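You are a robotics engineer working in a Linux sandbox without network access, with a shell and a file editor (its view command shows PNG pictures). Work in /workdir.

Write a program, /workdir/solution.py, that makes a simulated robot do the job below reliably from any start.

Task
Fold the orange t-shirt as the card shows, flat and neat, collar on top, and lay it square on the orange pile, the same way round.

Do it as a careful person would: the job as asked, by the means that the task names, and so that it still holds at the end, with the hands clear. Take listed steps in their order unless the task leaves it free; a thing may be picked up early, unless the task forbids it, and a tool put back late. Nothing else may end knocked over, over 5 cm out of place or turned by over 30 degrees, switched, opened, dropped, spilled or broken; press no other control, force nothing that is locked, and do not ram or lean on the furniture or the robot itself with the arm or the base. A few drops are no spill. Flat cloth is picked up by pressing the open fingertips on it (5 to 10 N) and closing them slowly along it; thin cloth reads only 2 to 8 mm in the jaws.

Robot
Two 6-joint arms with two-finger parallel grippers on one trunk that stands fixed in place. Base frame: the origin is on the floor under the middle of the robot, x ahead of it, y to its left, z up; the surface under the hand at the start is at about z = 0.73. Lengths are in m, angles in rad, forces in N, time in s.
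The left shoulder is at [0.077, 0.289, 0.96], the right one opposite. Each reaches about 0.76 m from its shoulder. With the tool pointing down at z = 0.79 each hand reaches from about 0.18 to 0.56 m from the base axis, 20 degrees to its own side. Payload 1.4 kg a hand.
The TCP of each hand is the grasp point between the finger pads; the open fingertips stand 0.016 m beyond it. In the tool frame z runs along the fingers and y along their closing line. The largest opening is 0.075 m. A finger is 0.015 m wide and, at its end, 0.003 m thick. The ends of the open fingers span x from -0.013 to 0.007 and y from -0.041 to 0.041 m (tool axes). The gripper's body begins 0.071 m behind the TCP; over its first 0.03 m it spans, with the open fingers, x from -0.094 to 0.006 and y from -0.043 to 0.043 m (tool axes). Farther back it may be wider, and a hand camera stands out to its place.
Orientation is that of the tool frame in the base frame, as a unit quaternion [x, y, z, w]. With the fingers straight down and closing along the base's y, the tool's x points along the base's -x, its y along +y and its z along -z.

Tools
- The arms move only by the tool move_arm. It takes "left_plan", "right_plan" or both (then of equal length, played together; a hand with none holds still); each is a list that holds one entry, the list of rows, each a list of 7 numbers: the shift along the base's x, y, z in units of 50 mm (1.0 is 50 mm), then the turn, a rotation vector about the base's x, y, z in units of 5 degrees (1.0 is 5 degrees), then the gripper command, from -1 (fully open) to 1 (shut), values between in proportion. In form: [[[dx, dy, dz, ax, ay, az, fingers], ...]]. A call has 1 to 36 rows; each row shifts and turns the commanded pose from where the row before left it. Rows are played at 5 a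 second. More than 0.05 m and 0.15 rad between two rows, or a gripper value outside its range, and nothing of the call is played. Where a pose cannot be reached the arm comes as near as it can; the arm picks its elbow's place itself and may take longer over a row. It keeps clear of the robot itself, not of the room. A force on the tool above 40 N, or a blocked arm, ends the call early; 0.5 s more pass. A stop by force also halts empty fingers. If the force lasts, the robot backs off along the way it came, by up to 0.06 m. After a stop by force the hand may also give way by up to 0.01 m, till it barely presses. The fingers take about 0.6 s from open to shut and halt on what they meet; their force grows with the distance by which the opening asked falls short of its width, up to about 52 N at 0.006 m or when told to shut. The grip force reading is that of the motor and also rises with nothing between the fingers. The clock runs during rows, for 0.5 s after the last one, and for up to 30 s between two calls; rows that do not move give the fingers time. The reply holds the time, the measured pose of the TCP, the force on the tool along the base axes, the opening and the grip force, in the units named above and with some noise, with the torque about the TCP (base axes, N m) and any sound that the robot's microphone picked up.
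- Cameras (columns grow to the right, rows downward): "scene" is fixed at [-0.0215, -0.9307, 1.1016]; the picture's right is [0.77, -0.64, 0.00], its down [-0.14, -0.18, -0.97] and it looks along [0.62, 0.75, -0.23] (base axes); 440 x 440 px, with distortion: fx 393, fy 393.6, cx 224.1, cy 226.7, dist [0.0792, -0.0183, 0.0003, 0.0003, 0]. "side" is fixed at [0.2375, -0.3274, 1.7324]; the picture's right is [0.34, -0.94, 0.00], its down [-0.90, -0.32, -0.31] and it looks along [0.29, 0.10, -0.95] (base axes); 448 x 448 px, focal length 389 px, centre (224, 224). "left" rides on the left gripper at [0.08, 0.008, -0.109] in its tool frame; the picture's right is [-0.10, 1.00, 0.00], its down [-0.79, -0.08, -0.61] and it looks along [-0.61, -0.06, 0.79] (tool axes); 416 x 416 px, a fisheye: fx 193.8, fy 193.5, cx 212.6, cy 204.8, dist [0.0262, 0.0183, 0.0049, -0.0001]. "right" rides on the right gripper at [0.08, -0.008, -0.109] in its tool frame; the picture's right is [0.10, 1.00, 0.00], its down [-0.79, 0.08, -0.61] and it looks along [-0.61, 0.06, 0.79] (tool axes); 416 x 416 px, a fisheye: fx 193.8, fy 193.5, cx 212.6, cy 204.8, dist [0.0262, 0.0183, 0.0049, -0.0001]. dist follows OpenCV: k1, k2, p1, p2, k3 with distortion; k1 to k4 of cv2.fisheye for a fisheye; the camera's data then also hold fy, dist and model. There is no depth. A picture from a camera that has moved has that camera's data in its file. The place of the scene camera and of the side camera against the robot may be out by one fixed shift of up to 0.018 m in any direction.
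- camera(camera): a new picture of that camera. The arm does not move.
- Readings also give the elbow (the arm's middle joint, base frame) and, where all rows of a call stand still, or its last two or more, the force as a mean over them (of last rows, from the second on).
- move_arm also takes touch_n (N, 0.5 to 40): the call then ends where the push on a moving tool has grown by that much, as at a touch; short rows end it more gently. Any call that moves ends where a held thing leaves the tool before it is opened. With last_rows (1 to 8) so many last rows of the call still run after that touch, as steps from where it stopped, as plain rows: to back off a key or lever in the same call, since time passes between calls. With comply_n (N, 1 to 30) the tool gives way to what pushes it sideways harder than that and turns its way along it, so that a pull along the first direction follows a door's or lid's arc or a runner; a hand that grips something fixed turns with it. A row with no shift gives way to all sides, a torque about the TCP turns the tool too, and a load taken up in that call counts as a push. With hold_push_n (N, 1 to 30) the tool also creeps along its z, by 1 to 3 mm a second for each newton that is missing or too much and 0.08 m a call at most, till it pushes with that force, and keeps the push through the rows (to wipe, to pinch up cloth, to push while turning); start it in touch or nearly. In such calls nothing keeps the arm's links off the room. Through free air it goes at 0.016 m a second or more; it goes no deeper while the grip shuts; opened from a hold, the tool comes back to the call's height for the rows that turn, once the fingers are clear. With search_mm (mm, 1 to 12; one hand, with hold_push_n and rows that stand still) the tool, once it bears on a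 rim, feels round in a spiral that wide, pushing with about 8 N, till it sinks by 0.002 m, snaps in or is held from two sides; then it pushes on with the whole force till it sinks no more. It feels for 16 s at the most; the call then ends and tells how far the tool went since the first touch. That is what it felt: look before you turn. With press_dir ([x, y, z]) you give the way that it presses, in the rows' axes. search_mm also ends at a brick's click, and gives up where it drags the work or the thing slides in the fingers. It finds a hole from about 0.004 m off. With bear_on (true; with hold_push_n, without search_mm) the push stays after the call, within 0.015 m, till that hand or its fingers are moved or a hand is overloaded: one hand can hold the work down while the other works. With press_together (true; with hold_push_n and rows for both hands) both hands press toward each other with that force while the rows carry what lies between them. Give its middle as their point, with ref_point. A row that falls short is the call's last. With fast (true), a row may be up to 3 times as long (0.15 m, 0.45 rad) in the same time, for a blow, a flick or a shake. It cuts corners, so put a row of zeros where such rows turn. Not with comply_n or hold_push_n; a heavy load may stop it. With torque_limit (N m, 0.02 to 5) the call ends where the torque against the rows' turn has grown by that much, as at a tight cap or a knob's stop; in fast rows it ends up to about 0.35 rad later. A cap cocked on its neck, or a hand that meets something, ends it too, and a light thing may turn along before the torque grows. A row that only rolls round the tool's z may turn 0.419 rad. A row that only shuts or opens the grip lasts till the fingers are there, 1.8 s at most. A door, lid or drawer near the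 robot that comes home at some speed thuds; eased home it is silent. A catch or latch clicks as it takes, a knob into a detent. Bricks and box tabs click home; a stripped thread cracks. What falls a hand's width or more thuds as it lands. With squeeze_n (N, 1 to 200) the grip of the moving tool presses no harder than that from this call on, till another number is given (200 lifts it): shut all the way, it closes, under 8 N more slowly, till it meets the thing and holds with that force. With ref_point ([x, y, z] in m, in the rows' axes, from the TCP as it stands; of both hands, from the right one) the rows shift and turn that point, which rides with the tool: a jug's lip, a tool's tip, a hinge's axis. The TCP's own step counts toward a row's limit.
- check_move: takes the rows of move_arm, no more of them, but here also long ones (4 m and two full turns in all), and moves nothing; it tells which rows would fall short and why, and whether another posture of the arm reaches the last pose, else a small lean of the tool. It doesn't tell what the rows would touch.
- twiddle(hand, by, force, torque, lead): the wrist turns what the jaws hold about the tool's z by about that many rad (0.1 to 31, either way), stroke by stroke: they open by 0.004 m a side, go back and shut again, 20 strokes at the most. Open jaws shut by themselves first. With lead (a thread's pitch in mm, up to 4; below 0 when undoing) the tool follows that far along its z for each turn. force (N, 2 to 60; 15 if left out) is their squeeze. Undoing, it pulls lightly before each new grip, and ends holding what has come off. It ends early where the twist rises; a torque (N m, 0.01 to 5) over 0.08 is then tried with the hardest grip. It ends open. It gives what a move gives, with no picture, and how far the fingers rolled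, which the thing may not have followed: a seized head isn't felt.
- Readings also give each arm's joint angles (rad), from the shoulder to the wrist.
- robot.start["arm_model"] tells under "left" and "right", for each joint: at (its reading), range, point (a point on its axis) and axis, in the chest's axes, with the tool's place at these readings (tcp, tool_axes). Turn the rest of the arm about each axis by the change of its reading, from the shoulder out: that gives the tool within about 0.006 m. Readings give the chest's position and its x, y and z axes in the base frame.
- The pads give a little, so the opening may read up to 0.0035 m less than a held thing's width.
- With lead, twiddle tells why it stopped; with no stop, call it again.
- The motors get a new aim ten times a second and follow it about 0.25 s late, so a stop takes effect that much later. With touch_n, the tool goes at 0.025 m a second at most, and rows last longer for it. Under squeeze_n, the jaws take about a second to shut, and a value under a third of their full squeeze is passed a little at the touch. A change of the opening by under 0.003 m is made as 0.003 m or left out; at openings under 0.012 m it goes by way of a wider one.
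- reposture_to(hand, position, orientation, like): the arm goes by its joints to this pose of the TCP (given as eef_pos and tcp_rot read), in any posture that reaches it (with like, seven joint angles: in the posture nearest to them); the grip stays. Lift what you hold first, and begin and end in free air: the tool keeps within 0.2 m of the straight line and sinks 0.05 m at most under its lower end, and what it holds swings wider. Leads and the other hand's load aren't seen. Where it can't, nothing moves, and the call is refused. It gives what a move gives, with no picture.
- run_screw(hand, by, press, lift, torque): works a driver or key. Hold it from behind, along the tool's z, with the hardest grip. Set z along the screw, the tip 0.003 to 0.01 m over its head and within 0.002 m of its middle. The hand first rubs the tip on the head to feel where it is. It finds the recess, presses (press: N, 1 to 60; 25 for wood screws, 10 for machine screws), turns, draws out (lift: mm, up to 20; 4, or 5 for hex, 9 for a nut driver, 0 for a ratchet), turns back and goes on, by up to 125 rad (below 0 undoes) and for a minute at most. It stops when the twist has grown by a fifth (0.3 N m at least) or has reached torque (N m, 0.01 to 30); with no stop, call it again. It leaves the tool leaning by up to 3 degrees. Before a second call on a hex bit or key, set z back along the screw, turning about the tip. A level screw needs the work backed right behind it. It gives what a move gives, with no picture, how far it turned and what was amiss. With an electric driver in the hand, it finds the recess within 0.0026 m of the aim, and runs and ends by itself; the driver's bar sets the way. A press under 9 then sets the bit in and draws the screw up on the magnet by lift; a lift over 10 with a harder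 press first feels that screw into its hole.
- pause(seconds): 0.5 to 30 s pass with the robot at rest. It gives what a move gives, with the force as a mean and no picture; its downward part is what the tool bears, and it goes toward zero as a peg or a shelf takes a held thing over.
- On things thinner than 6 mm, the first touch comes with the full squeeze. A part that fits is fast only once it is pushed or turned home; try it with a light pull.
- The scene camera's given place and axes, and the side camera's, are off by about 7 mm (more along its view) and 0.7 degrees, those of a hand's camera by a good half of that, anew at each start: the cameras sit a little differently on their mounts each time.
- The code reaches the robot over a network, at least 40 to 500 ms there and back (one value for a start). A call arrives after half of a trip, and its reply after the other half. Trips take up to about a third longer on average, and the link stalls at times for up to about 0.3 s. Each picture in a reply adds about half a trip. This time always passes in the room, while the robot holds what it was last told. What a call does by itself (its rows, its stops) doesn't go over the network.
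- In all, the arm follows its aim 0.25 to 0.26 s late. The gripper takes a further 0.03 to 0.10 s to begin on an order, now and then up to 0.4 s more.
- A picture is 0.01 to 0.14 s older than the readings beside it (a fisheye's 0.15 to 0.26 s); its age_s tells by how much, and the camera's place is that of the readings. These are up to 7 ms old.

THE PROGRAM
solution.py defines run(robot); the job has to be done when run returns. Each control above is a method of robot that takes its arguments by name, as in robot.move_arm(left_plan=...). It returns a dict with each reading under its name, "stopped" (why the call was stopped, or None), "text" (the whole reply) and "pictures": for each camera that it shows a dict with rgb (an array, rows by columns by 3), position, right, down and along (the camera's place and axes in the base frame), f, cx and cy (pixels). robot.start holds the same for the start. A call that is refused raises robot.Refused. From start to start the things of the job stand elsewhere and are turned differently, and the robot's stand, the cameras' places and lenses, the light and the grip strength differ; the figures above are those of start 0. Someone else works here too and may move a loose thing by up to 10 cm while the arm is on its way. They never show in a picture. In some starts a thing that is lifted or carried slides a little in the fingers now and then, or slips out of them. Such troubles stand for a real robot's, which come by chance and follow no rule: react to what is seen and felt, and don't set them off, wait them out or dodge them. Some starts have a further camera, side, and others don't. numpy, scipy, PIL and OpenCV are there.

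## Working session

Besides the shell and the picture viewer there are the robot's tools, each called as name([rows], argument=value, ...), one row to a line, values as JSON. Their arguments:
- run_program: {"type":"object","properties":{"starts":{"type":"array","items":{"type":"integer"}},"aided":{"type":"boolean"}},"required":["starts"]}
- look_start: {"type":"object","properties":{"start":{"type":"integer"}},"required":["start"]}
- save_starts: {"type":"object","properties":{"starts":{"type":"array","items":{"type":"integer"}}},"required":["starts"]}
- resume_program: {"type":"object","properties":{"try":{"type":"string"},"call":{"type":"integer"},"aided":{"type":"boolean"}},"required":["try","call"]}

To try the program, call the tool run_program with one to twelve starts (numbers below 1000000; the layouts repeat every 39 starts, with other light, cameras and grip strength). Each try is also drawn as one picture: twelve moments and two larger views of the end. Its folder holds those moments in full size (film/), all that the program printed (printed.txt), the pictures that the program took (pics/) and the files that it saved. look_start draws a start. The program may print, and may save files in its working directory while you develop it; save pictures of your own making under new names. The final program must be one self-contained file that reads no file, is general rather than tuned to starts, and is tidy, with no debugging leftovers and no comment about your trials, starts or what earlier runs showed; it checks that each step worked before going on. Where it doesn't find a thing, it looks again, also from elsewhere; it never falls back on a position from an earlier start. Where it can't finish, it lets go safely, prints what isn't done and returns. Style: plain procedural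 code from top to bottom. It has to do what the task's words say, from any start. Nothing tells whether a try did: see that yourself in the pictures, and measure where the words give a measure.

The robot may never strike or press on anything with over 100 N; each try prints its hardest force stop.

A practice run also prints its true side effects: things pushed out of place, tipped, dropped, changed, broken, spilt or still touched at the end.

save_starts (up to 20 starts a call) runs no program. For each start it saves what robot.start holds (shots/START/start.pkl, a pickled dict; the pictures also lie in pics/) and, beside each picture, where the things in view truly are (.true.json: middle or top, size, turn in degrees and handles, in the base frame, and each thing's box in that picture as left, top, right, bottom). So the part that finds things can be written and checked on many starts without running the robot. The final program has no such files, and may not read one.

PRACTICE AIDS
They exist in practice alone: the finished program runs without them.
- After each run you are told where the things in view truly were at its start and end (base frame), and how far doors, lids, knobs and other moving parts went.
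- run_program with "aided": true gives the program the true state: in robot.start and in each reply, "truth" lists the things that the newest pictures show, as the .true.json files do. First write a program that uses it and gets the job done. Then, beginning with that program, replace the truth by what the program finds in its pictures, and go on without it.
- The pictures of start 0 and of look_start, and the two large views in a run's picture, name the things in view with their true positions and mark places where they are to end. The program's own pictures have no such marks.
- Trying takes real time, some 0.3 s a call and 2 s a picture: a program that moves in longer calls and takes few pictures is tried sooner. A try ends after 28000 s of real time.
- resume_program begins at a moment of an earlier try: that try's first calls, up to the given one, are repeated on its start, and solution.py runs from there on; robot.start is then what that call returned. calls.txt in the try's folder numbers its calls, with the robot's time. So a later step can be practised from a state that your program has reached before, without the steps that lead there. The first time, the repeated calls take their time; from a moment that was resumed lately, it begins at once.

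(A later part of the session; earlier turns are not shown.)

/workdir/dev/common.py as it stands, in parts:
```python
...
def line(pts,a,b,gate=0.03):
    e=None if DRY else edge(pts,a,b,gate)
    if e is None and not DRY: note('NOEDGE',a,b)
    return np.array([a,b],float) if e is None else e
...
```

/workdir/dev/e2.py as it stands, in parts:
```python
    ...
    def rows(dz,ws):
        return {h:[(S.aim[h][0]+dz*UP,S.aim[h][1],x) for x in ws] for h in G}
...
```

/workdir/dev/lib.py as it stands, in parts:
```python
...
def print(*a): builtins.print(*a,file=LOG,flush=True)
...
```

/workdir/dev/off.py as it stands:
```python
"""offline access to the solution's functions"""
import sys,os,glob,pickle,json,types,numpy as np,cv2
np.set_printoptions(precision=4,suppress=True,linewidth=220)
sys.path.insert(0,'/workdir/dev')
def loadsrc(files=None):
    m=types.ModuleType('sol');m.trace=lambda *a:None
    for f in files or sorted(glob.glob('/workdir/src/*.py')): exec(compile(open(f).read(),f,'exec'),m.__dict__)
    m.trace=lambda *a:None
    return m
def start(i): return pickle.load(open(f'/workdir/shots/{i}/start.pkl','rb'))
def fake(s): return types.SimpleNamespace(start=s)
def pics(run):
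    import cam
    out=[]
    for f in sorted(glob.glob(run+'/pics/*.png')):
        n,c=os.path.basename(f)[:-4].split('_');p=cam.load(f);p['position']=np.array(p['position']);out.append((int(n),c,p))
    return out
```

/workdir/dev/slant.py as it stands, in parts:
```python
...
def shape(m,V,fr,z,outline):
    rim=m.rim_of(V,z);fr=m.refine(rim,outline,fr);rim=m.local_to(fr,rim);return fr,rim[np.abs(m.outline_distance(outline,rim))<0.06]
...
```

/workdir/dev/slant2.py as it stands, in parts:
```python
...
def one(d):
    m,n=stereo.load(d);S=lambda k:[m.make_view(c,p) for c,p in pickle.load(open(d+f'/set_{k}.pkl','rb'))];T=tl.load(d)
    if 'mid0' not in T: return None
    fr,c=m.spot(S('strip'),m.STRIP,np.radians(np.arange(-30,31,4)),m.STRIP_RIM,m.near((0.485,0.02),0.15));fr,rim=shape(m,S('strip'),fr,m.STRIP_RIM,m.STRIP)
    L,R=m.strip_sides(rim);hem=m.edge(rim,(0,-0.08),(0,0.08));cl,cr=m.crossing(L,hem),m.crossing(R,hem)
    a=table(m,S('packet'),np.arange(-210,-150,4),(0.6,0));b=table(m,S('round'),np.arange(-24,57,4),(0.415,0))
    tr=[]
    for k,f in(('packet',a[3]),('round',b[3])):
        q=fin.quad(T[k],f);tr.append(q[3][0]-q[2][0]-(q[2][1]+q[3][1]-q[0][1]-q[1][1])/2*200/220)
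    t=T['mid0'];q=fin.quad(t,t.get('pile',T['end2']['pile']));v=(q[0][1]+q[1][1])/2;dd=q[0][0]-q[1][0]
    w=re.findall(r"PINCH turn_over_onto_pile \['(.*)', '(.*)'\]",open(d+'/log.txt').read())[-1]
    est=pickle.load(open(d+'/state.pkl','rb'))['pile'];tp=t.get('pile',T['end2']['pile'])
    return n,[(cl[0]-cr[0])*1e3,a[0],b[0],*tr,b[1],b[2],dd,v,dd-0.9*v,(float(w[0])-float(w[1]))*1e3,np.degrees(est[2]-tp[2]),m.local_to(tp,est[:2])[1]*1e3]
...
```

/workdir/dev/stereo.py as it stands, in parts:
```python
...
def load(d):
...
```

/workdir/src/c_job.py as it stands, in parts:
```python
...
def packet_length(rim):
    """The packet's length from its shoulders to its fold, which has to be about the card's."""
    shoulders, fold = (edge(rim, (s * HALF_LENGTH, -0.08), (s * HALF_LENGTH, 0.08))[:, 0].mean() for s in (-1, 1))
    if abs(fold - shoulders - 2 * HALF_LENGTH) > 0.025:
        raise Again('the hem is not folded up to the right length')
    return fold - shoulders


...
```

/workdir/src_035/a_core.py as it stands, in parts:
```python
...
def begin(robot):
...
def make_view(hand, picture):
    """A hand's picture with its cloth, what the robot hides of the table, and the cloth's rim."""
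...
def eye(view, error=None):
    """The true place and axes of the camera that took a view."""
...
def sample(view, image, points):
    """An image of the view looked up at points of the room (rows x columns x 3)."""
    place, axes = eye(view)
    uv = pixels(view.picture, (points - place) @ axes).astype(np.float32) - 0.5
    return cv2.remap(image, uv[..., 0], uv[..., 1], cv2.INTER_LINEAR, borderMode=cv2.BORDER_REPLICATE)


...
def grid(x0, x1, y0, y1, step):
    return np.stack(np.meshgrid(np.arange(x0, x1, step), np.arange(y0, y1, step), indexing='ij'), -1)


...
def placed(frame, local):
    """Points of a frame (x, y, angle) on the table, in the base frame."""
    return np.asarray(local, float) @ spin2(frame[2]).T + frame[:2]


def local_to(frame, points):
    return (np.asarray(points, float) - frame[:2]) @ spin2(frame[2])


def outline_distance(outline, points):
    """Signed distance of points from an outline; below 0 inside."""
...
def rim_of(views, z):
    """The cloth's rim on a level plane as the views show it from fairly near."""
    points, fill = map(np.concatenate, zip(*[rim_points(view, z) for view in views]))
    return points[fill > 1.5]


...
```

```bash
cd /workdir; ls dev; cat dev/harness.py 2>/dev/null | head -200
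```

```text
build.sh
bulge.py
cam.py
common.py
corner.py
dbg.py
drift.py
e1.py
e2.py
e3.py
e4.py
e5.py
e6.py
e7.py
e8.py
e9.py
e_cal.py
edge.py
ends.py
fin.py
fitcam.py
fitjoint.py
fitjoint2.py
gap.py
ghost.py
h1.py
hang.py
harness.py
harness_old.py
hem.py
kin.py
lag.py
laidfit.py
lays.py
len.py
lib.py
log.sh
midc.py
midfit.py
midv.py
mkres.py
mock.py
mock_old.py
off.py
order.py
over.py
ovr.py
p035.txt
pick.py
pilecrop.py
pilefit.py
plen.py
plen2.py
r1.py
rb.py
reach4.py
refit.py
relay.py
replay.py
res.py
rv.py
sh.sh
sheet.py
slant.py
slant2.py
st.py
stack.py
state395.py
stereo.py
sysid.py
t_cal.py
t_cal2.py
tips.py
tl.py
topv.py
truths.py
turnmap.py
v1.py
v2.py
v3.py
v4.py


# ---- dev harness
import os,re,time,pickle,builtins
np.set_printoptions(precision=4,suppress=True,linewidth=220)
LOG=open('log.txt','w');T0=time.time();DRY=False
_m=re.search(r'start(\d+)',os.getcwd());START=int(_m.group(1)) if _m else -1
def note(*a): builtins.print(*a,file=LOG,flush=True)
REC=[]
def trace(steps):
    if DRY: return
    REC.append((dict(S.aim),{k:v for k,v in S.now.items() if k not in('pictures','truth')}));pickle.dump(REC,open('rec.pkl','wb'))
    r=S.now;notes=[l[:200] for l in r['text'].split('\n') if 'reach' in l or 'sound' in l.lower() or 'short' in l]
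    note('  t=%.1f w=%.0f'%(r['time'],time.time()-T0),*['%s %s err%s F%s w%.4f g%.0f'%(h[0],where(h)[0],np.round((where(h)[0]-S.goal[h][0])*1e3).astype(int),np.round(r[h+'_force']).astype(int),r[h+'_grip_width'],r[h+'_finger_force']) for h in steps],r['stopped'] or '',*notes)
NPIC=[0]
def save(name,im):
    NPIC[0]+=1;cv2.imwrite('v%02d_%s.jpg'%(NPIC[0],name),im[:,:,::-1],[1,92])
def composite(views,z=FLAT_RIM,x=(0.1,0.8),y=(-0.6,0.5),res=0.0015,marks=()):
    xy=grid(x[0],x[1],y[0],y[1],res)[::-1,::-1];P=np.concatenate([xy,np.full(xy.shape[:2]+(1,),z)],-1)
    tot=np.zeros(xy.shape[:2]+(3,));W=np.zeros(xy.shape[:2])
    for v in views:
        d=P-eye(v)[0];w=(1.0001-sample(v,v.hidden.astype(np.float32),P))*(d[...,2]/(d**2).sum(-1))**8
        tot+=w[...,None]*sample(v,v.picture['rgb'],P);W+=w
    im=(tot/W[...,None]).astype(np.uint8).copy();o=im.copy()
    px=lambda p:(int(round((xy[0,0,1]-p[1])/res)),int(round((xy[0,0,0]-p[0])/res)))
    for g in np.arange(-1,1,0.1):
        cv2.line(o,px((g,1)),px((g,-1)),(0,255,255),1);cv2.line(o,px((0,g)),px((1,g)),(0,255,255),1)
    im=cv2.addWeighted(im,0.8,o,0.2,0)
    for g in np.arange(-1,1,0.1):
        cv2.putText(im,'%.1f'%g,(2,px((g,0))[1]),0,0.4,(0,0,255),1);cv2.putText(im,'%.1f'%g,(px((0,g))[0],12),0,0.4,(0,0,255),1)
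    for m in marks:
        m=np.atleast_2d(m)
        if len(m)==1: cv2.circle(im,px(m[0]),3,(0,255,0),1)
        else: cv2.polylines(im,[np.array([px(p) for p in m])],True,(0,0,255),1)
    return im
def snap(name,*cams):
    if DRY: return
    for c in cams[::-1]:
        try: r=S.robot.camera(camera=c)
        except Exception as e: continue
        save(name+'_'+c,r['pictures'][c]['rgb'])
    for t in r.get('truth',[]):
        if t['name']=='orange t-shirt': note('   truth',dict({k:v for k,v in t.items() if k not in('name','box')},snap=name))
        elif t['name'].startswith('folded') and t['centre'][2]>0.75: note('   pile',name,t['centre'],t['yaw'])
def keep_state():
    pickle.dump({k:getattr(S,k) for k in('error','mount','base','middle','pile')},open('state.pkl','wb'))
def top_views(name):
    V=[];pile=S.pile;c=at_height(pile[:2],0.79)
    for d in((-0.06,0.07),(0.07,0.07),(0.07,-0.07),(-0.06,-0.07),(0,0)):
        cam=at_height(placed(pile,d),1.04);a=c-cam;R0=tool(-30,0.7*np.degrees(np.arctan2(np.hypot(*a[:2]),-a[2])),np.degrees(np.arctan2(a[1],a[0])));R=R0
        for _ in range(2):
            tip=cam-R@(S.mount['right'][0]-TIP);R=reachable('right',tip,R0)
        move({'right':[raised('right',0.87),(tip,R,WIDEST)][len(V)>0:]},rest=3);V+=take('right')
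    if not DRY:
        pickle.dump([(v.hand,v.picture) for v in V],open('set_%s.pkl'%name,'wb'));snap(name,'scene');keep_state()
def resume(robot):
    S.robot,S.now,S.expected=robot,robot.start,None
    for k in('error','base','middle'): setattr(S,k,{h:np.array(v) for h,v in STATE[k].items()})
    for k in('mount','aim'): setattr(S,k,{h:tuple(np.array(x) for x in v) for h,v in STATE[k].items()})
    S.opening={h:WIDEST for h in HANDS};S.goal={h:(*where(h),WIDEST,0.0) for h in HANDS};S.pile=np.array(STATE['pile'])
def wrap(f):
    old=globals()[f.__name__.lstrip('_')];globals()[f.__name__.lstrip('_')]=lambda *a,**k:f(old,*a,**k)
STAGE=['start']
@wrap
def _play(old,steps,fast=False):
    try: old(steps,fast)
    finally: trace(steps)
@wrap
def _do(old,step,*a):
    STAGE[0]=step.__name__;note('STEP',step.__name__);keep_state();return old(step,*a)
NAMES=dict(turn_sideways='flat',turn_face_down='turned',fold_second_side='flipped',turn_collar_away='sides',fold_hem_up='strip',turn_round='packet',turn_over_onto_pile='round')
@wrap
def _spot(old,*a,**k):
    f,c=old(*a,**k);note('  spot',f,'cover %.2f'%c);return f,c
@wrap
def _look(old,c):
    S.seen=old(c);return S.seen
@wrap
def _find(old,outline,guess,z):
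    f,rim=old(outline,guess,z);name=NAMES.get(STAGE[0],STAGE[0]);name=('packet' if guess[2]<-2.3 else 'half' if guess[2]<-0.8 else 'round') if len(outline)==4 else name;note('SEE',name,'guess',guess,'found',f)
    c=placed(f,(outline.min(0)+outline.max(0))/2);r=0.33 if len(outline)>4 else 0.2
    save(name,composite(S.seen,z,x=(c[0]-r,c[0]+r),y=(c[1]-r,c[1]+r),res=r/250,marks=[placed(f,outline)]));snap(name,'scene')
    pickle.dump([(v.hand,v.picture) for v in S.seen],open('set_%s.pkl'%name,'wb'))
    return f,rim
@wrap
def _find_pile(old,*a):
    f=old(*a);note('PILE',f);return f
AGREE=[False]
@wrap
def _agreement(old,views,*a):
    x=old(views,*a);note('AGREE',STAGE[0],'%.3f'%x)
    if not DRY: pickle.dump(([(v.hand,v.picture) for v in views],a),open('hover_%s.pkl'%STAGE[0],'wb'))
    return x if AGREE[0] else 1.0
@wrap
def _pinch(old,*a,**k):
    try: old(*a,**k);note('PINCH',STAGE[0],['%.4f'%width(h) for h in HANDS])
    except Again as e: note('AGAIN',STAGE[0],e);raise
@wrap
def _check_hold(old,*a):
    note('HOLD',STAGE[0],['%.4f'%width(h) for h in HANDS])
    if STAGE[0]=='turn_over_onto_pile':
        snap('carry%d'%MID[0],'scene')
    old(*a)
@wrap
def _let_go(old,*a,**k):
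    old(*a,**k)
@wrap
def _overhang(old):
    x=old();note('OVERHANG %.4f'%x);return x
MID=[0]
FORCE=[None]
@wrap
def _fold_end(old,*a):
    if DRY: MID[0]+=1;return (0.015,0.0) if MID[0]==1 else (0,0)
    global take
    real=take;V=real('right');take=lambda *a:V
    try: x=old(*a)
    finally: take=real
    name='mid%d'%MID[0];MID[0]+=1;note('MID',name,'%.4f %.4f'%x);pickle.dump([(v.hand,v.picture) for v in V+real('left')],open('set_%s.pkl'%name,'wb'));keep_state();snap(name,'scene')
    return x
@wrap
def _begin(old,robot):
    old(robot)
    if DRY: return
    real=robot.move_arm
    class R:
        Refused=robot.Refused;start=robot.start;camera=staticmethod(robot.camera);pause=staticmethod(robot.pause)
        @staticmethod
        def move_arm(**k):
            r=real(**k)
            if r['stopped']: note('STOP',r['time'],r['stopped'][:200])
            return r
    S.robot=R
```

```bash
cd /workdir; cat > dev/pw.py <<'EOF'
import sys,re,glob,numpy as np
for run in sys.argv[1:]:
  for d in sorted(glob.glob(f'/workdir/runs/{run}_start*')):
    try: L=open(d+'/log.txt').read().split('\n')
    except Exception: continue
    out=[];T={};fr=None
    for i,l in enumerate(L):
        if l.startswith('   truth') and "'snap'" in l: t=eval(l[8:]);T[t['snap']]=t
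        if l.startswith('SEE round'): fr=np.array(re.findall(r'\[([^\]]*)\]',l)[1].split(),float)
        if l.startswith('PINCH turn_over') or l.startswith('AGAIN turn_over'):
            prev=[x for x in L[:i] if x.startswith('  t=')]
            k=-1 if l[0]=='P' else -2
            out.append(l[0]+' '+' '.join('%s/%s'%(a[3:],b) for a,b in re.findall(r' w(0\.\d+) g(\d+)',prev[k])))
        if l.startswith('HOLD turn_over'): out.append('H '+' '.join(x[3:] for x in re.findall(r'0\.\d+',l)))
        if l.startswith('STOP'): out.append('S:'+('left' if 'left the tool' in l else 'force'))
    h=''
    if 'round' in T and fr is not None:
        def loc(p,f): c,s=np.cos(f[2]),np.sin(f[2]);q=np.array(p)[...,:2]-f[:2];return 1e3*np.stack([q[...,0]*c+q[...,1]*s,-q[...,0]*s+q[...,1]*c],-1)
        t=T['round'];hem=loc(t['own_corners'][:2],fr)[:,0];neck=loc(t['neck'],fr)[0];c=np.sort(loc(t['corners'],fr)[:,0])
        h='%3.0f %3.0f %3.0f'%(*(hem-neck),c[3]-neck)
    print(run,d.split('start')[1].rjust(4),h,' | '.join(out))
EOF
python3 dev/pw.py 026 028 029 030 031 032 033 034 036 039
```

```text
026  236  34  29 246 P 068/43 076/38 | H 068 076
026  238  36  46 242 P 074/21 065/16 | H 074 062
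026  239  29  27 239 P 076/27 079/19 | H 072 079
026  240  29  24 234 P 078/20 078/24 | H 078 078
026  241  27  23 239 P 070/53 068/53 | H 068 068
026  243  30  42 241 S:left | P 075/21 077/20 | H 073 077
026  244  25  15 237 P 066/17 081/26 | H 064 081
026  247  15  20 233 P 065/58 063/58 | H 065 061
026  248  25  23 239 P 075/45 077/22 | H 075 077 | H 075 077 | H 075 077
026  249  16  13 235 P 075/21 078/11 | H 075 078
026  251  37  23 237 P 073/56 076/56 | H 073 076 | H 073 073
026  252  28  45 242 P 074/26 060/9 | H 072 060 | H 072 060
028  283  25  25 239 S:left | P 082/22 070/26 | H 080 070
028  293  44  46 244 P 082/20 078/13 | H 082 071
028  294  22  20 241 P 079/19 080/22 | H 078 080
028  296  34  27 242 S:left | P 059/37 082/22 | H 059 080
028  301  23  25 241 S:force | P 080/13 075/12 | H 080 075
028  302  21  26 240 S:force | P 065/8 074/21 | H 065 074 | H 065 074
028  303  
028  304  12  27 236 S:left | P 074/21 080/22 | H 072 080 | H 072 080 | H 070 080
028  333  27  31 235 S:left | P 070/19 077/21 | H 070 077 | H 070 077
028  335  20  20 238 S:left | P 064/42 073/24 | H 064 073
028  341  22  23 232 P 070/25 070/27 | H 070 070 | H 070 070
028  342  37  38 244 P 075/29 075/25 | H 075 075
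029  303  
030  303  
031  303  
032  303  
033  303  
034  273  18  35 241 P 070/15 080/15 | H 069 080
034  274  38  38 246 S:left | P 063/53 055/54 | H 060 055
034  276  23  31 242 P 076/17 083/22 | H 073 083
034  281  38  52 245 P 080/14 067/16 | H 078 066
034  284  18  35 232 P 083/23 083/20 | H 079 083
034  285  25  34 234 P 078/22 079/16 | H 076 079
034  289  17  13 235 P 071/24 073/26 | S:force | H 071 073
034  292  13  28 235 P 074/22 074/26 | H 074 074
034  374  14  22 233 S:left | P 072/28 082/29 | H 072 082
034  380  26  39 245 S:left | P 070/23 083/34 | H 070 083
034  381  29  45 242 P 078/14 070/60 | H 077 070 | H 077 070
034  382  41  38 247 S:left | P 080/16 078/25 | H 080 076
036  429  34  40 239 S:left | P 071/36 081/21
036  430  41  73 245 S:left | P 070/26 077/13 | S:force | S:force
036  440  38  25 244 S:left | P 081/26 081/22
036  441  30  54 238 P 074/20 071/44
036  443  53  47 248 A 050/50 066/50 | P 069/50 066/50
036  446  21  33 238 P 068/52 081/38
036  449  37  39 238 P 083/26 079/20
036  450  25  24 237 P 081/24 078/22
036  452  16  17 237 S:left | P 079/26 077/25
036  458  45  51 247 P 078/22 067/55
036  459  18  18 233 S:left | P 066/26 076/55
036  460  45  59 249 S:left | P 077/48 070/18
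039  469  30  51 242 P 075/24 073/21 | H 075 073
039  471  40  40 244 S:left | P 083/24 070/25 | H 083 070
039  479  20  17 240 P 069/38 084/24 | H 069 084
039  480  29  31 239 P 070/26 073/26 | H 070 073
039  482  49  53 253 S:left | P 054/8 062/18 | H 032 062 | H 030 062 | H 030 059
039  485  48  54 244 P 069/20 069/51 | H 069 069
039  488  42  49 249 P 071/30 062/15 | H 071 062
039  489  44  53 243 P 073/15 078/17 | H 070 073 | H 070 073
039  491  21  12 237 P 077/27 080/17 | H 073 077
039  493  29  51 247 S:force | P 076/53 068/27 | H 074 068
039  498  27  26 239 P 073/28 077/32 | H 073 077
039  499  43  55 246 S:left | P 067/11 085/22 | H 066 084
```

```bash
cd /workdir; cat dev/plen2.py | head -50; cat dev/replay.py; cat dev/build.sh; cat dev/v4.py
```

```text
import sys;sys.path.insert(0,'/workdir/dev')
from replay import *
NECK=dict(zip(range(20,32),[96,88,99,89,109,114,109,110,113,125,126,116]));CEN=dict(zip(range(20,32),[-24,-17,-16,-23,-9,-13,-7,-6,-4,3,4,-5]));ims=[]
for n in range(20,32):
    d=f'/workdir/runs/027_start{n}';m,F,view,mis=setup(d)
    seq=''.join(f[:-4].split('_')[-1][0] for f in F);k=seq.rindex('lr')
    V=[view(f) for f in F[k-4:k-2]];fr,c=m.spot(V,m.PACKET,np.radians(np.arange(-24,57,4)),m.PACKET_RIM,m.near((0.415,0),0.15));rim=m.rim_of(V,m.PACKET_RIM);fr=m.refine(rim,m.PACKET,fr);rim=m.local_to(fr,rim);rim=rim[np.abs(m.outline_distance(m.PACKET,rim))<0.06]
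    sh=[np.median(rim[(rim[:,0]<-0.08)&(np.abs(rim[:,1]-v)<0.008),0]) for v in(0.072,-0.072)];fold=m.edge(rim,(0.12,-0.08),(0.12,0.08))[:,0].mean()
    print(n,seq[16:].replace('lr','.'),'length %.0f'%(1e3*m.packet_length(rim)),'shoulders %.0f %.0f'%tuple(1e3*(fold-np.array(sh))),'neck',NECK[n],'centre',CEN[n],fr)
    g=m.grid(-0.16,0.16,-0.14,0.14,0.0009)[::-1,::-1];P=np.dstack([m.placed(fr,g),np.full(g.shape[:2],0.741)]);im=m.sample(V[1],V[1].picture['rgb'],P)[:,:,::-1].copy();cv2.putText(im,str(n),(5,15),0,0.55,(255,0,0),2);ims.append(im)
cv2.imwrite('/tmp/a.png',np.vstack([np.hstack(ims[i:i+6]) for i in range(0,len(ims),6)]))
"""replay.py RUN n:x,y,turn ... : calibrate from a clean run's own pictures, draw its last two pictures in the true pile frame"""
import sys;sys.path.insert(0,'/workdir/dev')
from off import *
from multiprocessing import Pool
def load(f):
    p={k:(np.array(v) if isinstance(v,list) else v) for k,v in json.load(open(f[:-3]+'json')).items()};p['rgb']=cv2.imread(f)[:,:,::-1].copy();return p
def setup(d):
    m=loadsrc();m.begin(fake(start(0)));F=[f for f in sorted(glob.glob(d+'/pics/*.png')) if not f.split('/')[-1].startswith('000') and f.endswith(('left.png','right.png'))]
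    view=lambda f:m.make_view(f[:-4].split('_')[-1],load(f))
    if os.path.exists(d+'/cal.pkl'): m.S.error,mis=pickle.load(open(d+'/cal.pkl','rb'))
    else:
        V=[view(f) for f in F[:16]];fr,c=m.spot(V[:2],m.OUTLINE,np.radians(np.arange(-180,180,6)));fr,m.S.error,mis=m.calibrate(V,fr);pickle.dump((m.S.error,mis),open(d+'/cal.pkl','wb'))
    return m,F,view,mis
def one(a):
    n,p=a.split(':');x,y,t=map(float,p.split(','));fr=np.array([x,y,np.radians(t+90)])
    m,F,view,mis=setup(f'/workdir/runs/{sys.argv[1]}_start{n}');V=[view(f) for f in F[-2:]]
    res=0.0009;g=m.grid(-0.16,0.16,-0.14,0.14,res)[::-1,::-1];P=np.dstack([m.placed(fr,g),np.full(g.shape[:2],0.785)])
    W=[(1.0001-m.sample(v,v.hidden.astype(np.float32),P))*((P-m.eye(v)[0])[...,2]/((P-m.eye(v)[0])**2).sum(-1))**12 for v in V]
    im=sum(w[...,None]*m.sample(v,v.picture['rgb'],P) for w,v in zip(W,V))/sum(W)[...,None];im=im[:,:,::-1]
    im=np.clip(im*(200/np.percentile(im[130:220,90:220,2],40)),0,255).astype(np.uint8).copy()
    px=lambda u,w:(int((g[0,0,1]-w)/res),int((g[0,0,0]-u)/res))
    cv2.rectangle(im,px(.122,.1075),px(-.122,-.1075),(255,0,0),1);cv2.rectangle(im,px(.14,.1255),px(-.14,-.1255),(0,160,0),1);cv2.putText(im,n,(5,15),0,0.55,(255,0,0),2)
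    print(n,'pics',len(F),'calibration miss max %.4f'%mis.max());return im
if __name__=='__main__':
    ims=Pool(2).map(one,sys.argv[2:])
    while len(ims)%6 and len(ims)>6: ims.append(ims[0]*0)
    cv2.imwrite('/tmp/a.png',np.vstack([np.hstack(ims[i:i+6]) for i in range(0,len(ims),6)]))
#!/bin/bash
# usage: build.sh experiment.py
cd /workdir; cat src/*.py dev/harness.py dev/$1 > solution.py; python3 -c "import ast;ast.parse(open('/workdir/solution.py').read())"
AGREE[0]=True
@wrap
def _overhang(old):
    snap('end2','scene');return old()
```

```bash
cd /workdir; cat dev/off.py; cat > dev/hemfit.py <<'EOF'
import sys;sys.path.insert(0,'/workdir/dev')
from off import *
import re
m=loadsrc();m.begin(fake(start(0)));rows=[];ims=[]
for run in sys.argv[1:]:
  for d in sorted(glob.glob(f'/workdir/runs/{run}_start*')):
    try:
        st=pickle.load(open(d+'/state.pkl','rb'));P=pickle.load(open(d+'/set_round.pkl','rb'))
    except Exception as e: continue
    for k,v in st.items(): setattr(m.S,k,v)
    V=[m.make_view(h,p) for h,p in P];T={};pin=None
    for l in open(d+'/log.txt'):
        if l.startswith('   truth') and "'snap'" in l: t=eval(l[8:]);T[t['snap']]=t
        if l.startswith('SEE round'): fr=np.array(re.findall(r'\[([^\]]*)\]',l)[1].split(),float)
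        if l.startswith('PINCH turn_over') and not pin: pin=[1e3*float(x) for x in re.findall(r'0\.\d+',l)]
    if 'round' not in T or not pin: continue
    rim=m.local_to(fr,m.rim_of(V,m.PACKET_RIM));rim=rim[np.abs(m.outline_distance(m.PACKET,rim))<0.06]
    length=m.packet_length(rim);sh=np.median(rim[(rim[:,0]<-0.08)&(np.abs(np.abs(rim[:,1])-0.072)<0.008),0])
    t=T['round'];hem=m.local_to(fr,np.array(t['own_corners'])[:2,:2])[:,0]
    rows.append([1e3*length,*(1e3*(hem-sh)),*pin]);print(run,d.split('start')[1],np.round(rows[-1],1))
    g=m.grid(-0.16,0.0,-0.13,0.13,0.0009)[::-1,::-1];Q=np.dstack([m.placed(fr,g),np.full(g.shape[:2],0.741)])
    W=[(1.0001-m.sample(v,v.hidden.astype(np.float32),Q))*((Q-m.eye(v)[0])[...,2]/((Q-m.eye(v)[0])**2).sum(-1))**12 for v in V]
    im=(sum(w[...,None]*m.sample(v,v.picture['rgb'],Q) for w,v in zip(W,V))/sum(W)[...,None])[:,:,::-1];im=np.clip(im*(200/np.percentile(im[20:80,60:220,2],50)),0,255).astype(np.uint8).copy()
    y=int((g[0,0,0]-sh-0.064)/0.0009);cv2.line(im,(0,y),(40,y),(255,0,0),1);cv2.line(im,(250,y),(290,y),(255,0,0),1)
    cv2.putText(im,'%s %.0f %.1f %.1f'%(d.split('start')[1],1e3*length,*pin),(5,15),0,0.5,(255,0,0),2);ims.append((length,im))
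R=np.array(rows);print(np.corrcoef(R.T).round(2));print(np.polyfit(R[:,0]-240,R[:,1:3].mean(1),1),R.mean(0),R.std(0))
ims=[i for _,i in sorted(ims,key=lambda x:-x[0])];ims=ims[:15]+ims[-5:]
cv2.imwrite('/tmp/a.png',np.vstack([np.hstack(ims[i:i+5]) for i in range(0,len(ims),5)]))
EOF
python3 dev/hemfit.py 026 028 034 036 039 | tail -45
```

```text
"""offline access to the solution's functions"""
import sys,os,glob,pickle,json,types,numpy as np,cv2
np.set_printoptions(precision=4,suppress=True,linewidth=220)
sys.path.insert(0,'/workdir/dev')
def loadsrc(files=None):
    m=types.ModuleType('sol');m.trace=lambda *a:None
    for f in files or sorted(glob.glob('/workdir/src/*.py')): exec(compile(open(f).read(),f,'exec'),m.__dict__)
    m.trace=lambda *a:None
    return m
def start(i): return pickle.load(open(f'/workdir/shots/{i}/start.pkl','rb'))
def fake(s): return types.SimpleNamespace(start=s)
def pics(run):
    import cam
    out=[]
    for f in sorted(glob.glob(run+'/pics/*.png')):
        n,c=os.path.basename(f)[:-4].split('_');p=cam.load(f);p['position']=np.array(p['position']);out.append((int(n),c,p))
    return out
028 335 [237.7  18.5  18.5   6.4   7.3]
028 341 [232.1  20.6  21.9   7.    7. ]
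028 342 [247.2  34.4  35.5   7.5   7.5]
034 273 [240.3  20.4  37.1   7.    8. ]
034 274 [249.   38.4  38.9   6.3   5.5]
034 276 [239.1  18.2  26.5   7.6   8.3]
034 281 [247.8  39.2  53.5   8.    6.7]
034 284 [241.1  15.   31.5   8.3   8.3]
034 285 [242.9  25.3  34.9   7.8   7.9]
034 289 [238.4  18.3  14.5   7.1   7.3]
034 292 [237.2  12.7  26.9   7.4   7.4]
034 374 [239.7  13.3  21.    7.2   8.2]
034 380 [244.9  26.1  39.3   7.    8.3]
034 381 [247.9  29.   44.7   7.8   7. ]
034 382 [248.6  41.8  38.6   8.    7.8]
036 429 [245.2  32.8  39.    7.1   8.1]
036 430 [247.8  38.3  70.2   7.    7.7]
036 440 [244.6  36.4  24.    8.1   8.1]
036 441 [244.1  31.7  55.8   7.4   7.1]
036 443 [247.8  44.3  38.1   6.9   6.6]
036 446 [242.3  19.5  31.3   6.8   8.1]
036 449 [242.7  35.4  36.9   8.3   7.9]
036 450 [238.7  21.2  20.1   8.1   7.8]
036 452 [239.5  15.9  16.8   7.9   7.7]
036 458 [250.4  43.1  49.3   7.8   6.7]
036 459 [234.4  14.6  14.7   6.6   7.6]
036 460 [247.9  44.4  57.9   7.7   7. ]
039 469 [245.3  28.3  49.2   7.5   7.3]
039 471 [246.7  36.1  36.1   8.3   7. ]
039 479 [239.7  19.4  16.8   6.9   8.4]
039 480 [243.1  29.4  32.1   7.    7.3]
039 482 [256.2  45.2  49.4   5.4   6.2]
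039 485 [247.1  44.5  50.5   6.9   6.9]
039 488 [249.4  41.3  48.9   7.1   6.2]
039 489 [245.4  41.8  50.6   7.3   7.8]
039 491 [238.5  19.4  10.6   7.7   8. ]
039 493 [248.2  26.8  48.9   7.6   6.8]
039 498 [241.1  23.1  22.    7.3   7.7]
039 499 [247.8  41.2  53.    6.7   8.5]
[[ 1.    0.86  0.76 -0.02 -0.32]
 [ 0.86  1.    0.73 -0.03 -0.31]
 [ 0.76  0.73  1.    0.02 -0.31]
 [-0.02 -0.03  0.02  1.    0.2 ]
 [-0.32 -0.31 -0.31  0.2   1.  ]]
[ 2.0842 23.5905] [243.319   28.1453  32.8706   7.3186   7.4644] [ 4.5106  9.7936 13.6211  0.6058  0.6568]
```

View /tmp/a.png

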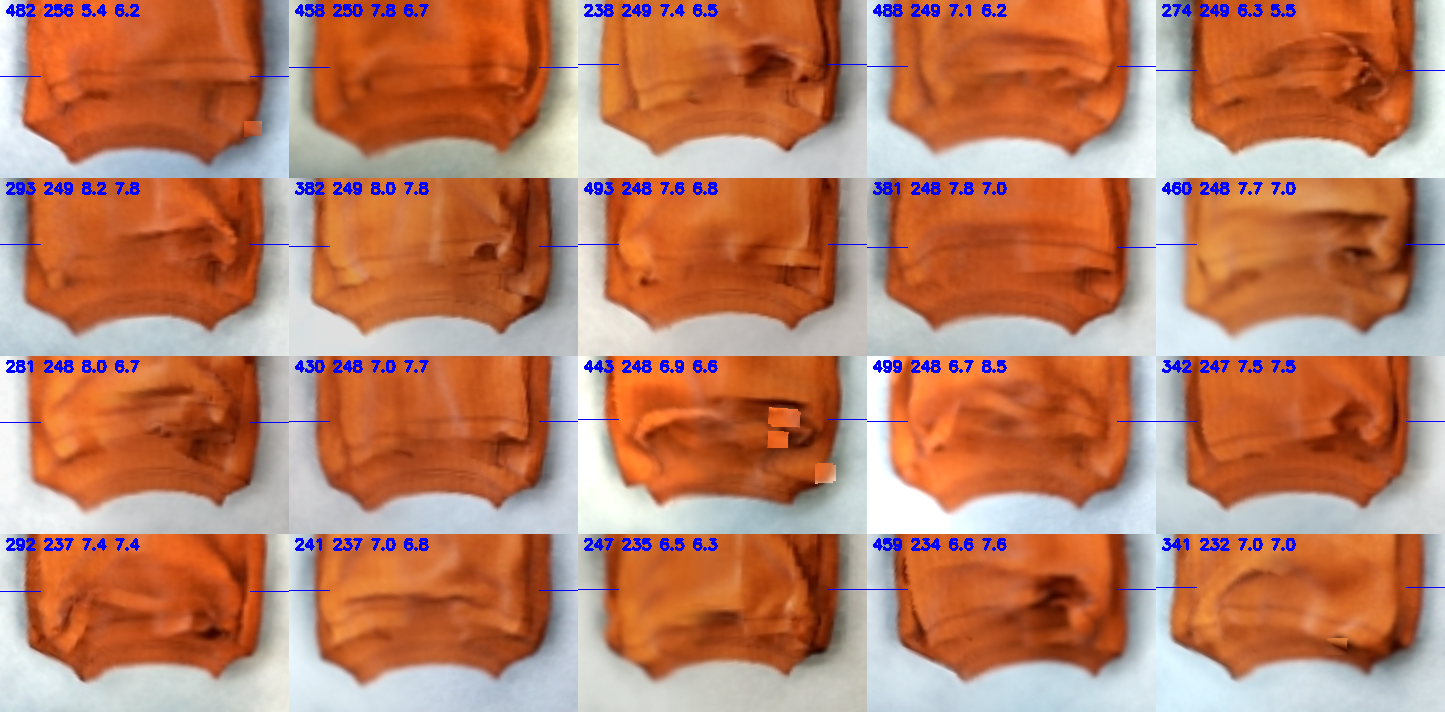

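```bash
cd /workdir; tail -32 runs/039_start469/log.txt | cut -c1-220; grep -h "pile " runs/039_start469/log.txt | cut -c1-80; ls runs/039_start469/film
```

```text
  spot [ 0.35   -0.45    0.3491] cover 0.65
PILE [ 0.35   -0.4527  0.3375]
  t=272.5 w=1329 r [ 0.3374 -0.1433  0.9286] err[-3 -4 -1] F[0 1 2] w0.0750 g0 
  t=275.2 w=1332 l [0.3066 0.0031 0.8119] err[-5  2 -5] F[0 1 2] w0.0716 g0 r [ 0.337  -0.1383  0.8147] err[-3  1 -2] F[ 0 -1  2] w0.0720 g0 
AGREE turn_over_onto_pile 0.993
  t=278.3 w=1344 l [0.3104 0.0053 0.7469] err[-1  4 -3] F[0 0 3] w0.0716 g0 r [ 0.3376 -0.1391  0.7476] err[-3  0 -2] F[2 0 2] w0.0720 g0 
  t=279.6 w=1356 l [0.3127 0.0009 0.7501] err[ 1 -1  0] F[-1  2  1] w0.0716 g0 
  t=281.6 w=1379 l [ 0.3137 -0.0023  0.7392] err[ 2 -4  2] F[-1  2  8] w0.0716 g0 r [ 0.3365 -0.1404  0.7382] err[-4 -1  1] F[-2 -1 12] w0.0720 g0 
  t=290.4 w=1510 l [ 0.3199 -0.004   0.7396] err[ 8 -5  3] F[-2  2  7] w0.0076 g24 r [ 0.35   -0.1356  0.7396] err[10  4  3] F[-1 -1  9] w0.0076 g23 
  t=292.3 w=1535 l [ 0.3213 -0.0027  0.7567] err[ 1  1 -1] F[-1 -1 -2] w0.0075 g24 r [ 0.3504 -0.1356  0.7575] err[0 0 0] F[ 0 -1 -2] w0.0073 g21 
PINCH turn_over_onto_pile ['0.0075', '0.0073']
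  t=300.1 w=1643 l [ 0.186  -0.4243  0.9798] err[  8   6 -20] F[0 1 1] w0.0075 g23 r [ 0.219  -0.5519  0.9916] err[-5 11 -4] F[-2  6 -3] w0.0073 g21 
  t=302.8 w=1678 l [ 0.1847 -0.4382  0.9875] err[  4   0 -10] F[-2  7 -1] w0.0075 g23 r [ 0.2253 -0.5643  0.9904] err[-2  6 -3] F[-3  7 -3] w0.0073 g21 
  t=304.2 w=1694 l [ 0.1855 -0.4386  0.9905] err[ 5 -1 -7] F[ 2 -5  0] w0.0075 g23 r [ 0.2243 -0.565   0.9914] err[-3  5 -2] F[ 0  4 -3] w0.0073 g21 
HOLD turn_over_onto_pile ['0.0075', '0.0073']
   truth {'centre': [0.2, -0.507, 0.9], 'corners': [[0.216, -0.599, 0.846], [0.253, -0.593, 0.816], [0.185, -0.409, 0.962], [0.161, -0.423, 0.811]], 'top_z': 1.013, 'own_corners': [[0.182, -0.452, 1.006], [0.22, -0.527, 
   pile carry0 [0.351, -0.454, 0.761] -69.0
  t=310.7 w=1800 l [ 0.3863 -0.3669  0.8033] err[-3 -2  9] F[-5  7  4] w0.0073 g22 r [ 0.4275 -0.4943  0.797 ] err[-4  4  3] F[-7  6  2] w0.0073 g22 
MID mid0 -0.0040 -0.0013
   truth {'centre': [0.333, -0.458, 0.786], 'corners': [[0.276, -0.592, 0.782], [0.44, -0.515, 0.784], [0.376, -0.338, 0.803], [0.201, -0.406, 0.774]], 'top_z': 0.822, 'own_corners': [[0.404, -0.38, 0.815], [0.423, -0.45
   pile mid0 [0.351, -0.454, 0.761] -69.0
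  t=319.0 w=1954 l [ 0.4588 -0.3361  0.8295] err[ 2  2 -9] F[ 4 -8 -3] w0.0508 g0 r [ 0.5077 -0.4725  0.853 ] err[ 2  0 -4] F[ 7 -4  0] w0.0484 g0 
  t=323.5 w=1982 l [0.3599 0.202  0.9728] err[0 2 3] F[4 0 3] w0.0508 g0 
  t=334.3 w=2036 r [ 0.469  -0.3643  0.844 ] err[ 8 -2  3] F[ 0  0 -2] w0.0484 g0 
  t=347.7 w=2150 r [ 0.305  -0.5571  0.8293] err[ 1 -3 -2] F[ 0  1 -2] w0.0454 g0 
  t=359.9 w=2222 r [ 0.3706 -0.5323  0.8336] err[ 4 -1  3] F[0 0 0] w0.0454 g0 
  t=371.8 w=2307 r [ 0.4358 -0.5126  0.8283] err[ 3 -4 -3] F[ 1  1 -1] w0.0454 g0 
   truth {'centre': [0.352, -0.443, 0.782], 'corners': [[0.272, -0.57, 0.777], [0.486, -0.5, 0.773], [0.432, -0.313, 0.784], [0.224, -0.375, 0.779]], 'top_z': 0.797, 'own_corners': [[0.45, -0.386, 0.788], [0.445, -0.449,
   pile end2 [0.364, -0.444, 0.761] -76.0
  t=376.5 w=2314 r [ 0.4072 -0.4519  0.9885] err[-3  1  3] F[ 5 -2  3] w0.0725 g0 
  t=381.7 w=2321 r [ 0.3487 -0.5124  0.9834] err[-1  0 -2] F[ 5 -4  2] w0.0725 g0 
OVERHANG 0.0255
   pile flat [0.351, -0.454, 0.761] -69.0
   pile turned [0.351, -0.454, 0.761] -69.0
   pile flipped [0.351, -0.454, 0.761] -69.0
   pile sides [0.351, -0.454, 0.761] -69.0
   pile strip [0.351, -0.454, 0.761] -69.0
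   pile packet [0.351, -0.454, 0.761] -69.0
   pile half [0.351, -0.454, 0.761] -69.0
   pile round [0.351, -0.454, 0.761] -69.0
AGREE turn_over_onto_pile 0.997
   pile round [0.351, -0.454, 0.761] -69.0
AGREE turn_over_onto_pile 0.993
PINCH turn_over_onto_pile ['0.0075', '0.0073']
HOLD turn_over_onto_pile ['0.0075', '0.0073']
   pile carry0 [0.351, -0.454, 0.761] -69.0
   pile mid0 [0.351, -0.454, 0.761] -69.0
   pile end2 [0.364, -0.444, 0.761] -76.0
00_0s.png
01_25s.png
02_45s.png
03_69s.png
04_97s.png
05_124s.png
06_147s.png
07_184s.png
08_219s.png
09_257s.png
10_312s.png
11_383s.png
```

```bash
cd /workdir; for d in runs/026_* runs/028_* runs/034_* runs/039_*; do echo -n "$(basename $d) "; grep -h "   pile" $d/log.txt | awk '{print $2,$3,$4,$6}' | tr -d '[,' | grep -E "carry0|mid|end2" | awk '{n[NR]=$1;x[NR]=$2;y[NR]=$3;t[NR]=$4} END{for(i=2;i<=NR;i++) printf "%s %d %d %.0f | ", n[i],(x[i]-x[1])*1000,(y[i]-y[1])*1000,t[i]-t[1]; printf " at %s %s %s\n", x[1],y[1],t[1]}'; done
```

```text
026_start236 mid0 1 -1 0 | end2 1 -1 0 |  at 0.327 -0.324 -83.0
026_start238 mid0 1 0 1 | end2 2 0 1 |  at 0.333 -0.378 -105.0
026_start239 mid0 0 0 0 | end2 0 0 0 |  at 0.33 -0.358 -81.0
026_start240 mid0 2 -1 0 | end2 2 -1 0 |  at 0.336 -0.402 -99.0
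026_start241 mid0 0 0 0 | end2 0 0 0 |  at 0.369 -0.349 -91.0
026_start243 mid0 2 0 0 | end2 3 1 0 |  at 0.391 -0.419 -77.0
026_start244 mid0 0 0 0 | end2 0 0 0 |  at 0.381 -0.475 -82.0
026_start247 mid0 0 0 0 | end2 0 0 0 |  at 0.383 -0.364 -76.0
026_start248 mid0 2 0 0 | mid1 3 0 0 | mid2 4 -1 1 | end2 4 -1 1 |  at 0.33 -0.386 -75.0
026_start249 mid0 0 0 0 | end2 0 0 0 |  at 0.317 -0.371 -85.0
026_start251 mid0 0 0 0 | mid1 0 0 0 | end2 0 0 0 |  at 0.316 -0.436 -91.0
026_start252 mid0 0 0 0 | mid1 3 -1 1 | end2 3 -1 1 |  at 0.317 -0.431 -88.0
028_start283 mid0 1 0 0 | end2 10 3 3 |  at 0.379 -0.448 -72.0
028_start293 mid0 0 0 0 | end2 0 0 0 |  at 0.325 -0.406 -92.0
028_start294 mid0 0 0 0 | end2 0 0 0 |  at 0.355 -0.461 -78.0
028_start296 mid0 1 0 0 | end2 1 0 0 |  at 0.362 -0.455 -84.0
028_start301 mid0 0 0 0 | end2 0 0 0 |  at 0.39 -0.431 -77.0
028_start302 mid0 0 0 0 | mid1 0 0 0 | end2 0 0 0 |  at 0.312 -0.366 -98.0
028_start303  at   
028_start304 mid0 1 -1 0 | mid1 3 -1 1 | mid2 3 -1 1 | end2 4 -1 1 |  at 0.33 -0.404 -103.0
028_start333 mid0 0 0 0 | mid1 0 0 0 | end2 0 0 0 |  at 0.356 -0.462 -77.0
028_start335 mid0 0 0 0 | end2 0 0 0 |  at 0.361 -0.455 -82.0
028_start341 mid0 0 0 0 | mid1 0 0 0 | end2 0 0 0 |  at 0.312 -0.366 -98.0
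028_start342 mid0 0 0 0 | end2 0 0 0 |  at 0.302 -0.434 -91.0
034_start273 mid0 1 0 0 | end2 2 0 -2 |  at 0.345 -0.417 -88.0
034_start274 mid0 0 0 0 | end2 0 0 0 |  at 0.351 -0.454 -69.0
034_start276 mid0 1 0 1 | end2 1 0 1 |  at 0.373 -0.257 -96.0
034_start281 mid0 3 0 0 | end2 3 0 0 |  at 0.394 -0.347 -75.0
034_start284 mid0 0 0 0 | end2 0 0 0 |  at 0.449 -0.318 -78.0
034_start285 mid0 0 0 0 | end2 0 0 0 |  at 0.317 -0.372 -89.0
034_start289 mid0 1 -1 0 | end2 1 -1 0 |  at 0.37 -0.428 -91.0
034_start292 mid0 0 0 0 | end2 1 0 0 |  at 0.347 -0.402 -91.0
034_start374 mid0 0 0 0 | end2 0 0 0 |  at 0.362 -0.454 -80.0
034_start380 mid0 0 0 0 | end2 0 0 0 |  at 0.312 -0.366 -98.0
034_start381 mid0 0 0 0 | mid1 0 0 0 | end2 0 0 0 |  at 0.302 -0.434 -91.0
034_start382 mid0 2 0 1 | end2 3 0 1 |  at 0.33 -0.404 -103.0
039_start469 mid0 0 0 0 | end2 13 10 -7 |  at 0.351 -0.454 -69.0
039_start471 mid0 3 -1 0 | end2 3 -1 0 |  at 0.374 -0.256 -96.0
039_start479 mid0 0 0 0 | end2 0 0 0 |  at 0.449 -0.318 -78.0
039_start480 mid0 1 0 0 | end2 2 0 1 |  at 0.317 -0.372 -89.0
039_start482 mid0 0 0 0 | mid1 0 0 0 | mid2 0 0 0 | end2 1 0 0 |  at 0.33 -0.386 -75.0
039_start485 mid0 0 0 1 | end2 0 0 1 |  at 0.316 -0.436 -91.0
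039_start488 mid0 1 0 0 | end2 2 0 0 |  at 0.325 -0.406 -92.0
039_start489 mid0 0 0 0 | mid1 0 0 0 | end2 1 0 0 |  at 0.357 -0.464 -77.0
039_start491 mid0 1 0 1 | end2 5 2 0 |  at 0.361 -0.458 -82.0
039_start493 mid0 0 0 0 | end2 0 0 0 |  at 0.319 -0.324 -89.0
039_start498 mid0 0 0 0 | end2 0 0 0 |  at 0.302 -0.434 -91.0
039_start499 mid0 3 -1 1 | end2 3 -1 1 |  at 0.33 -0.404 -103.0
```

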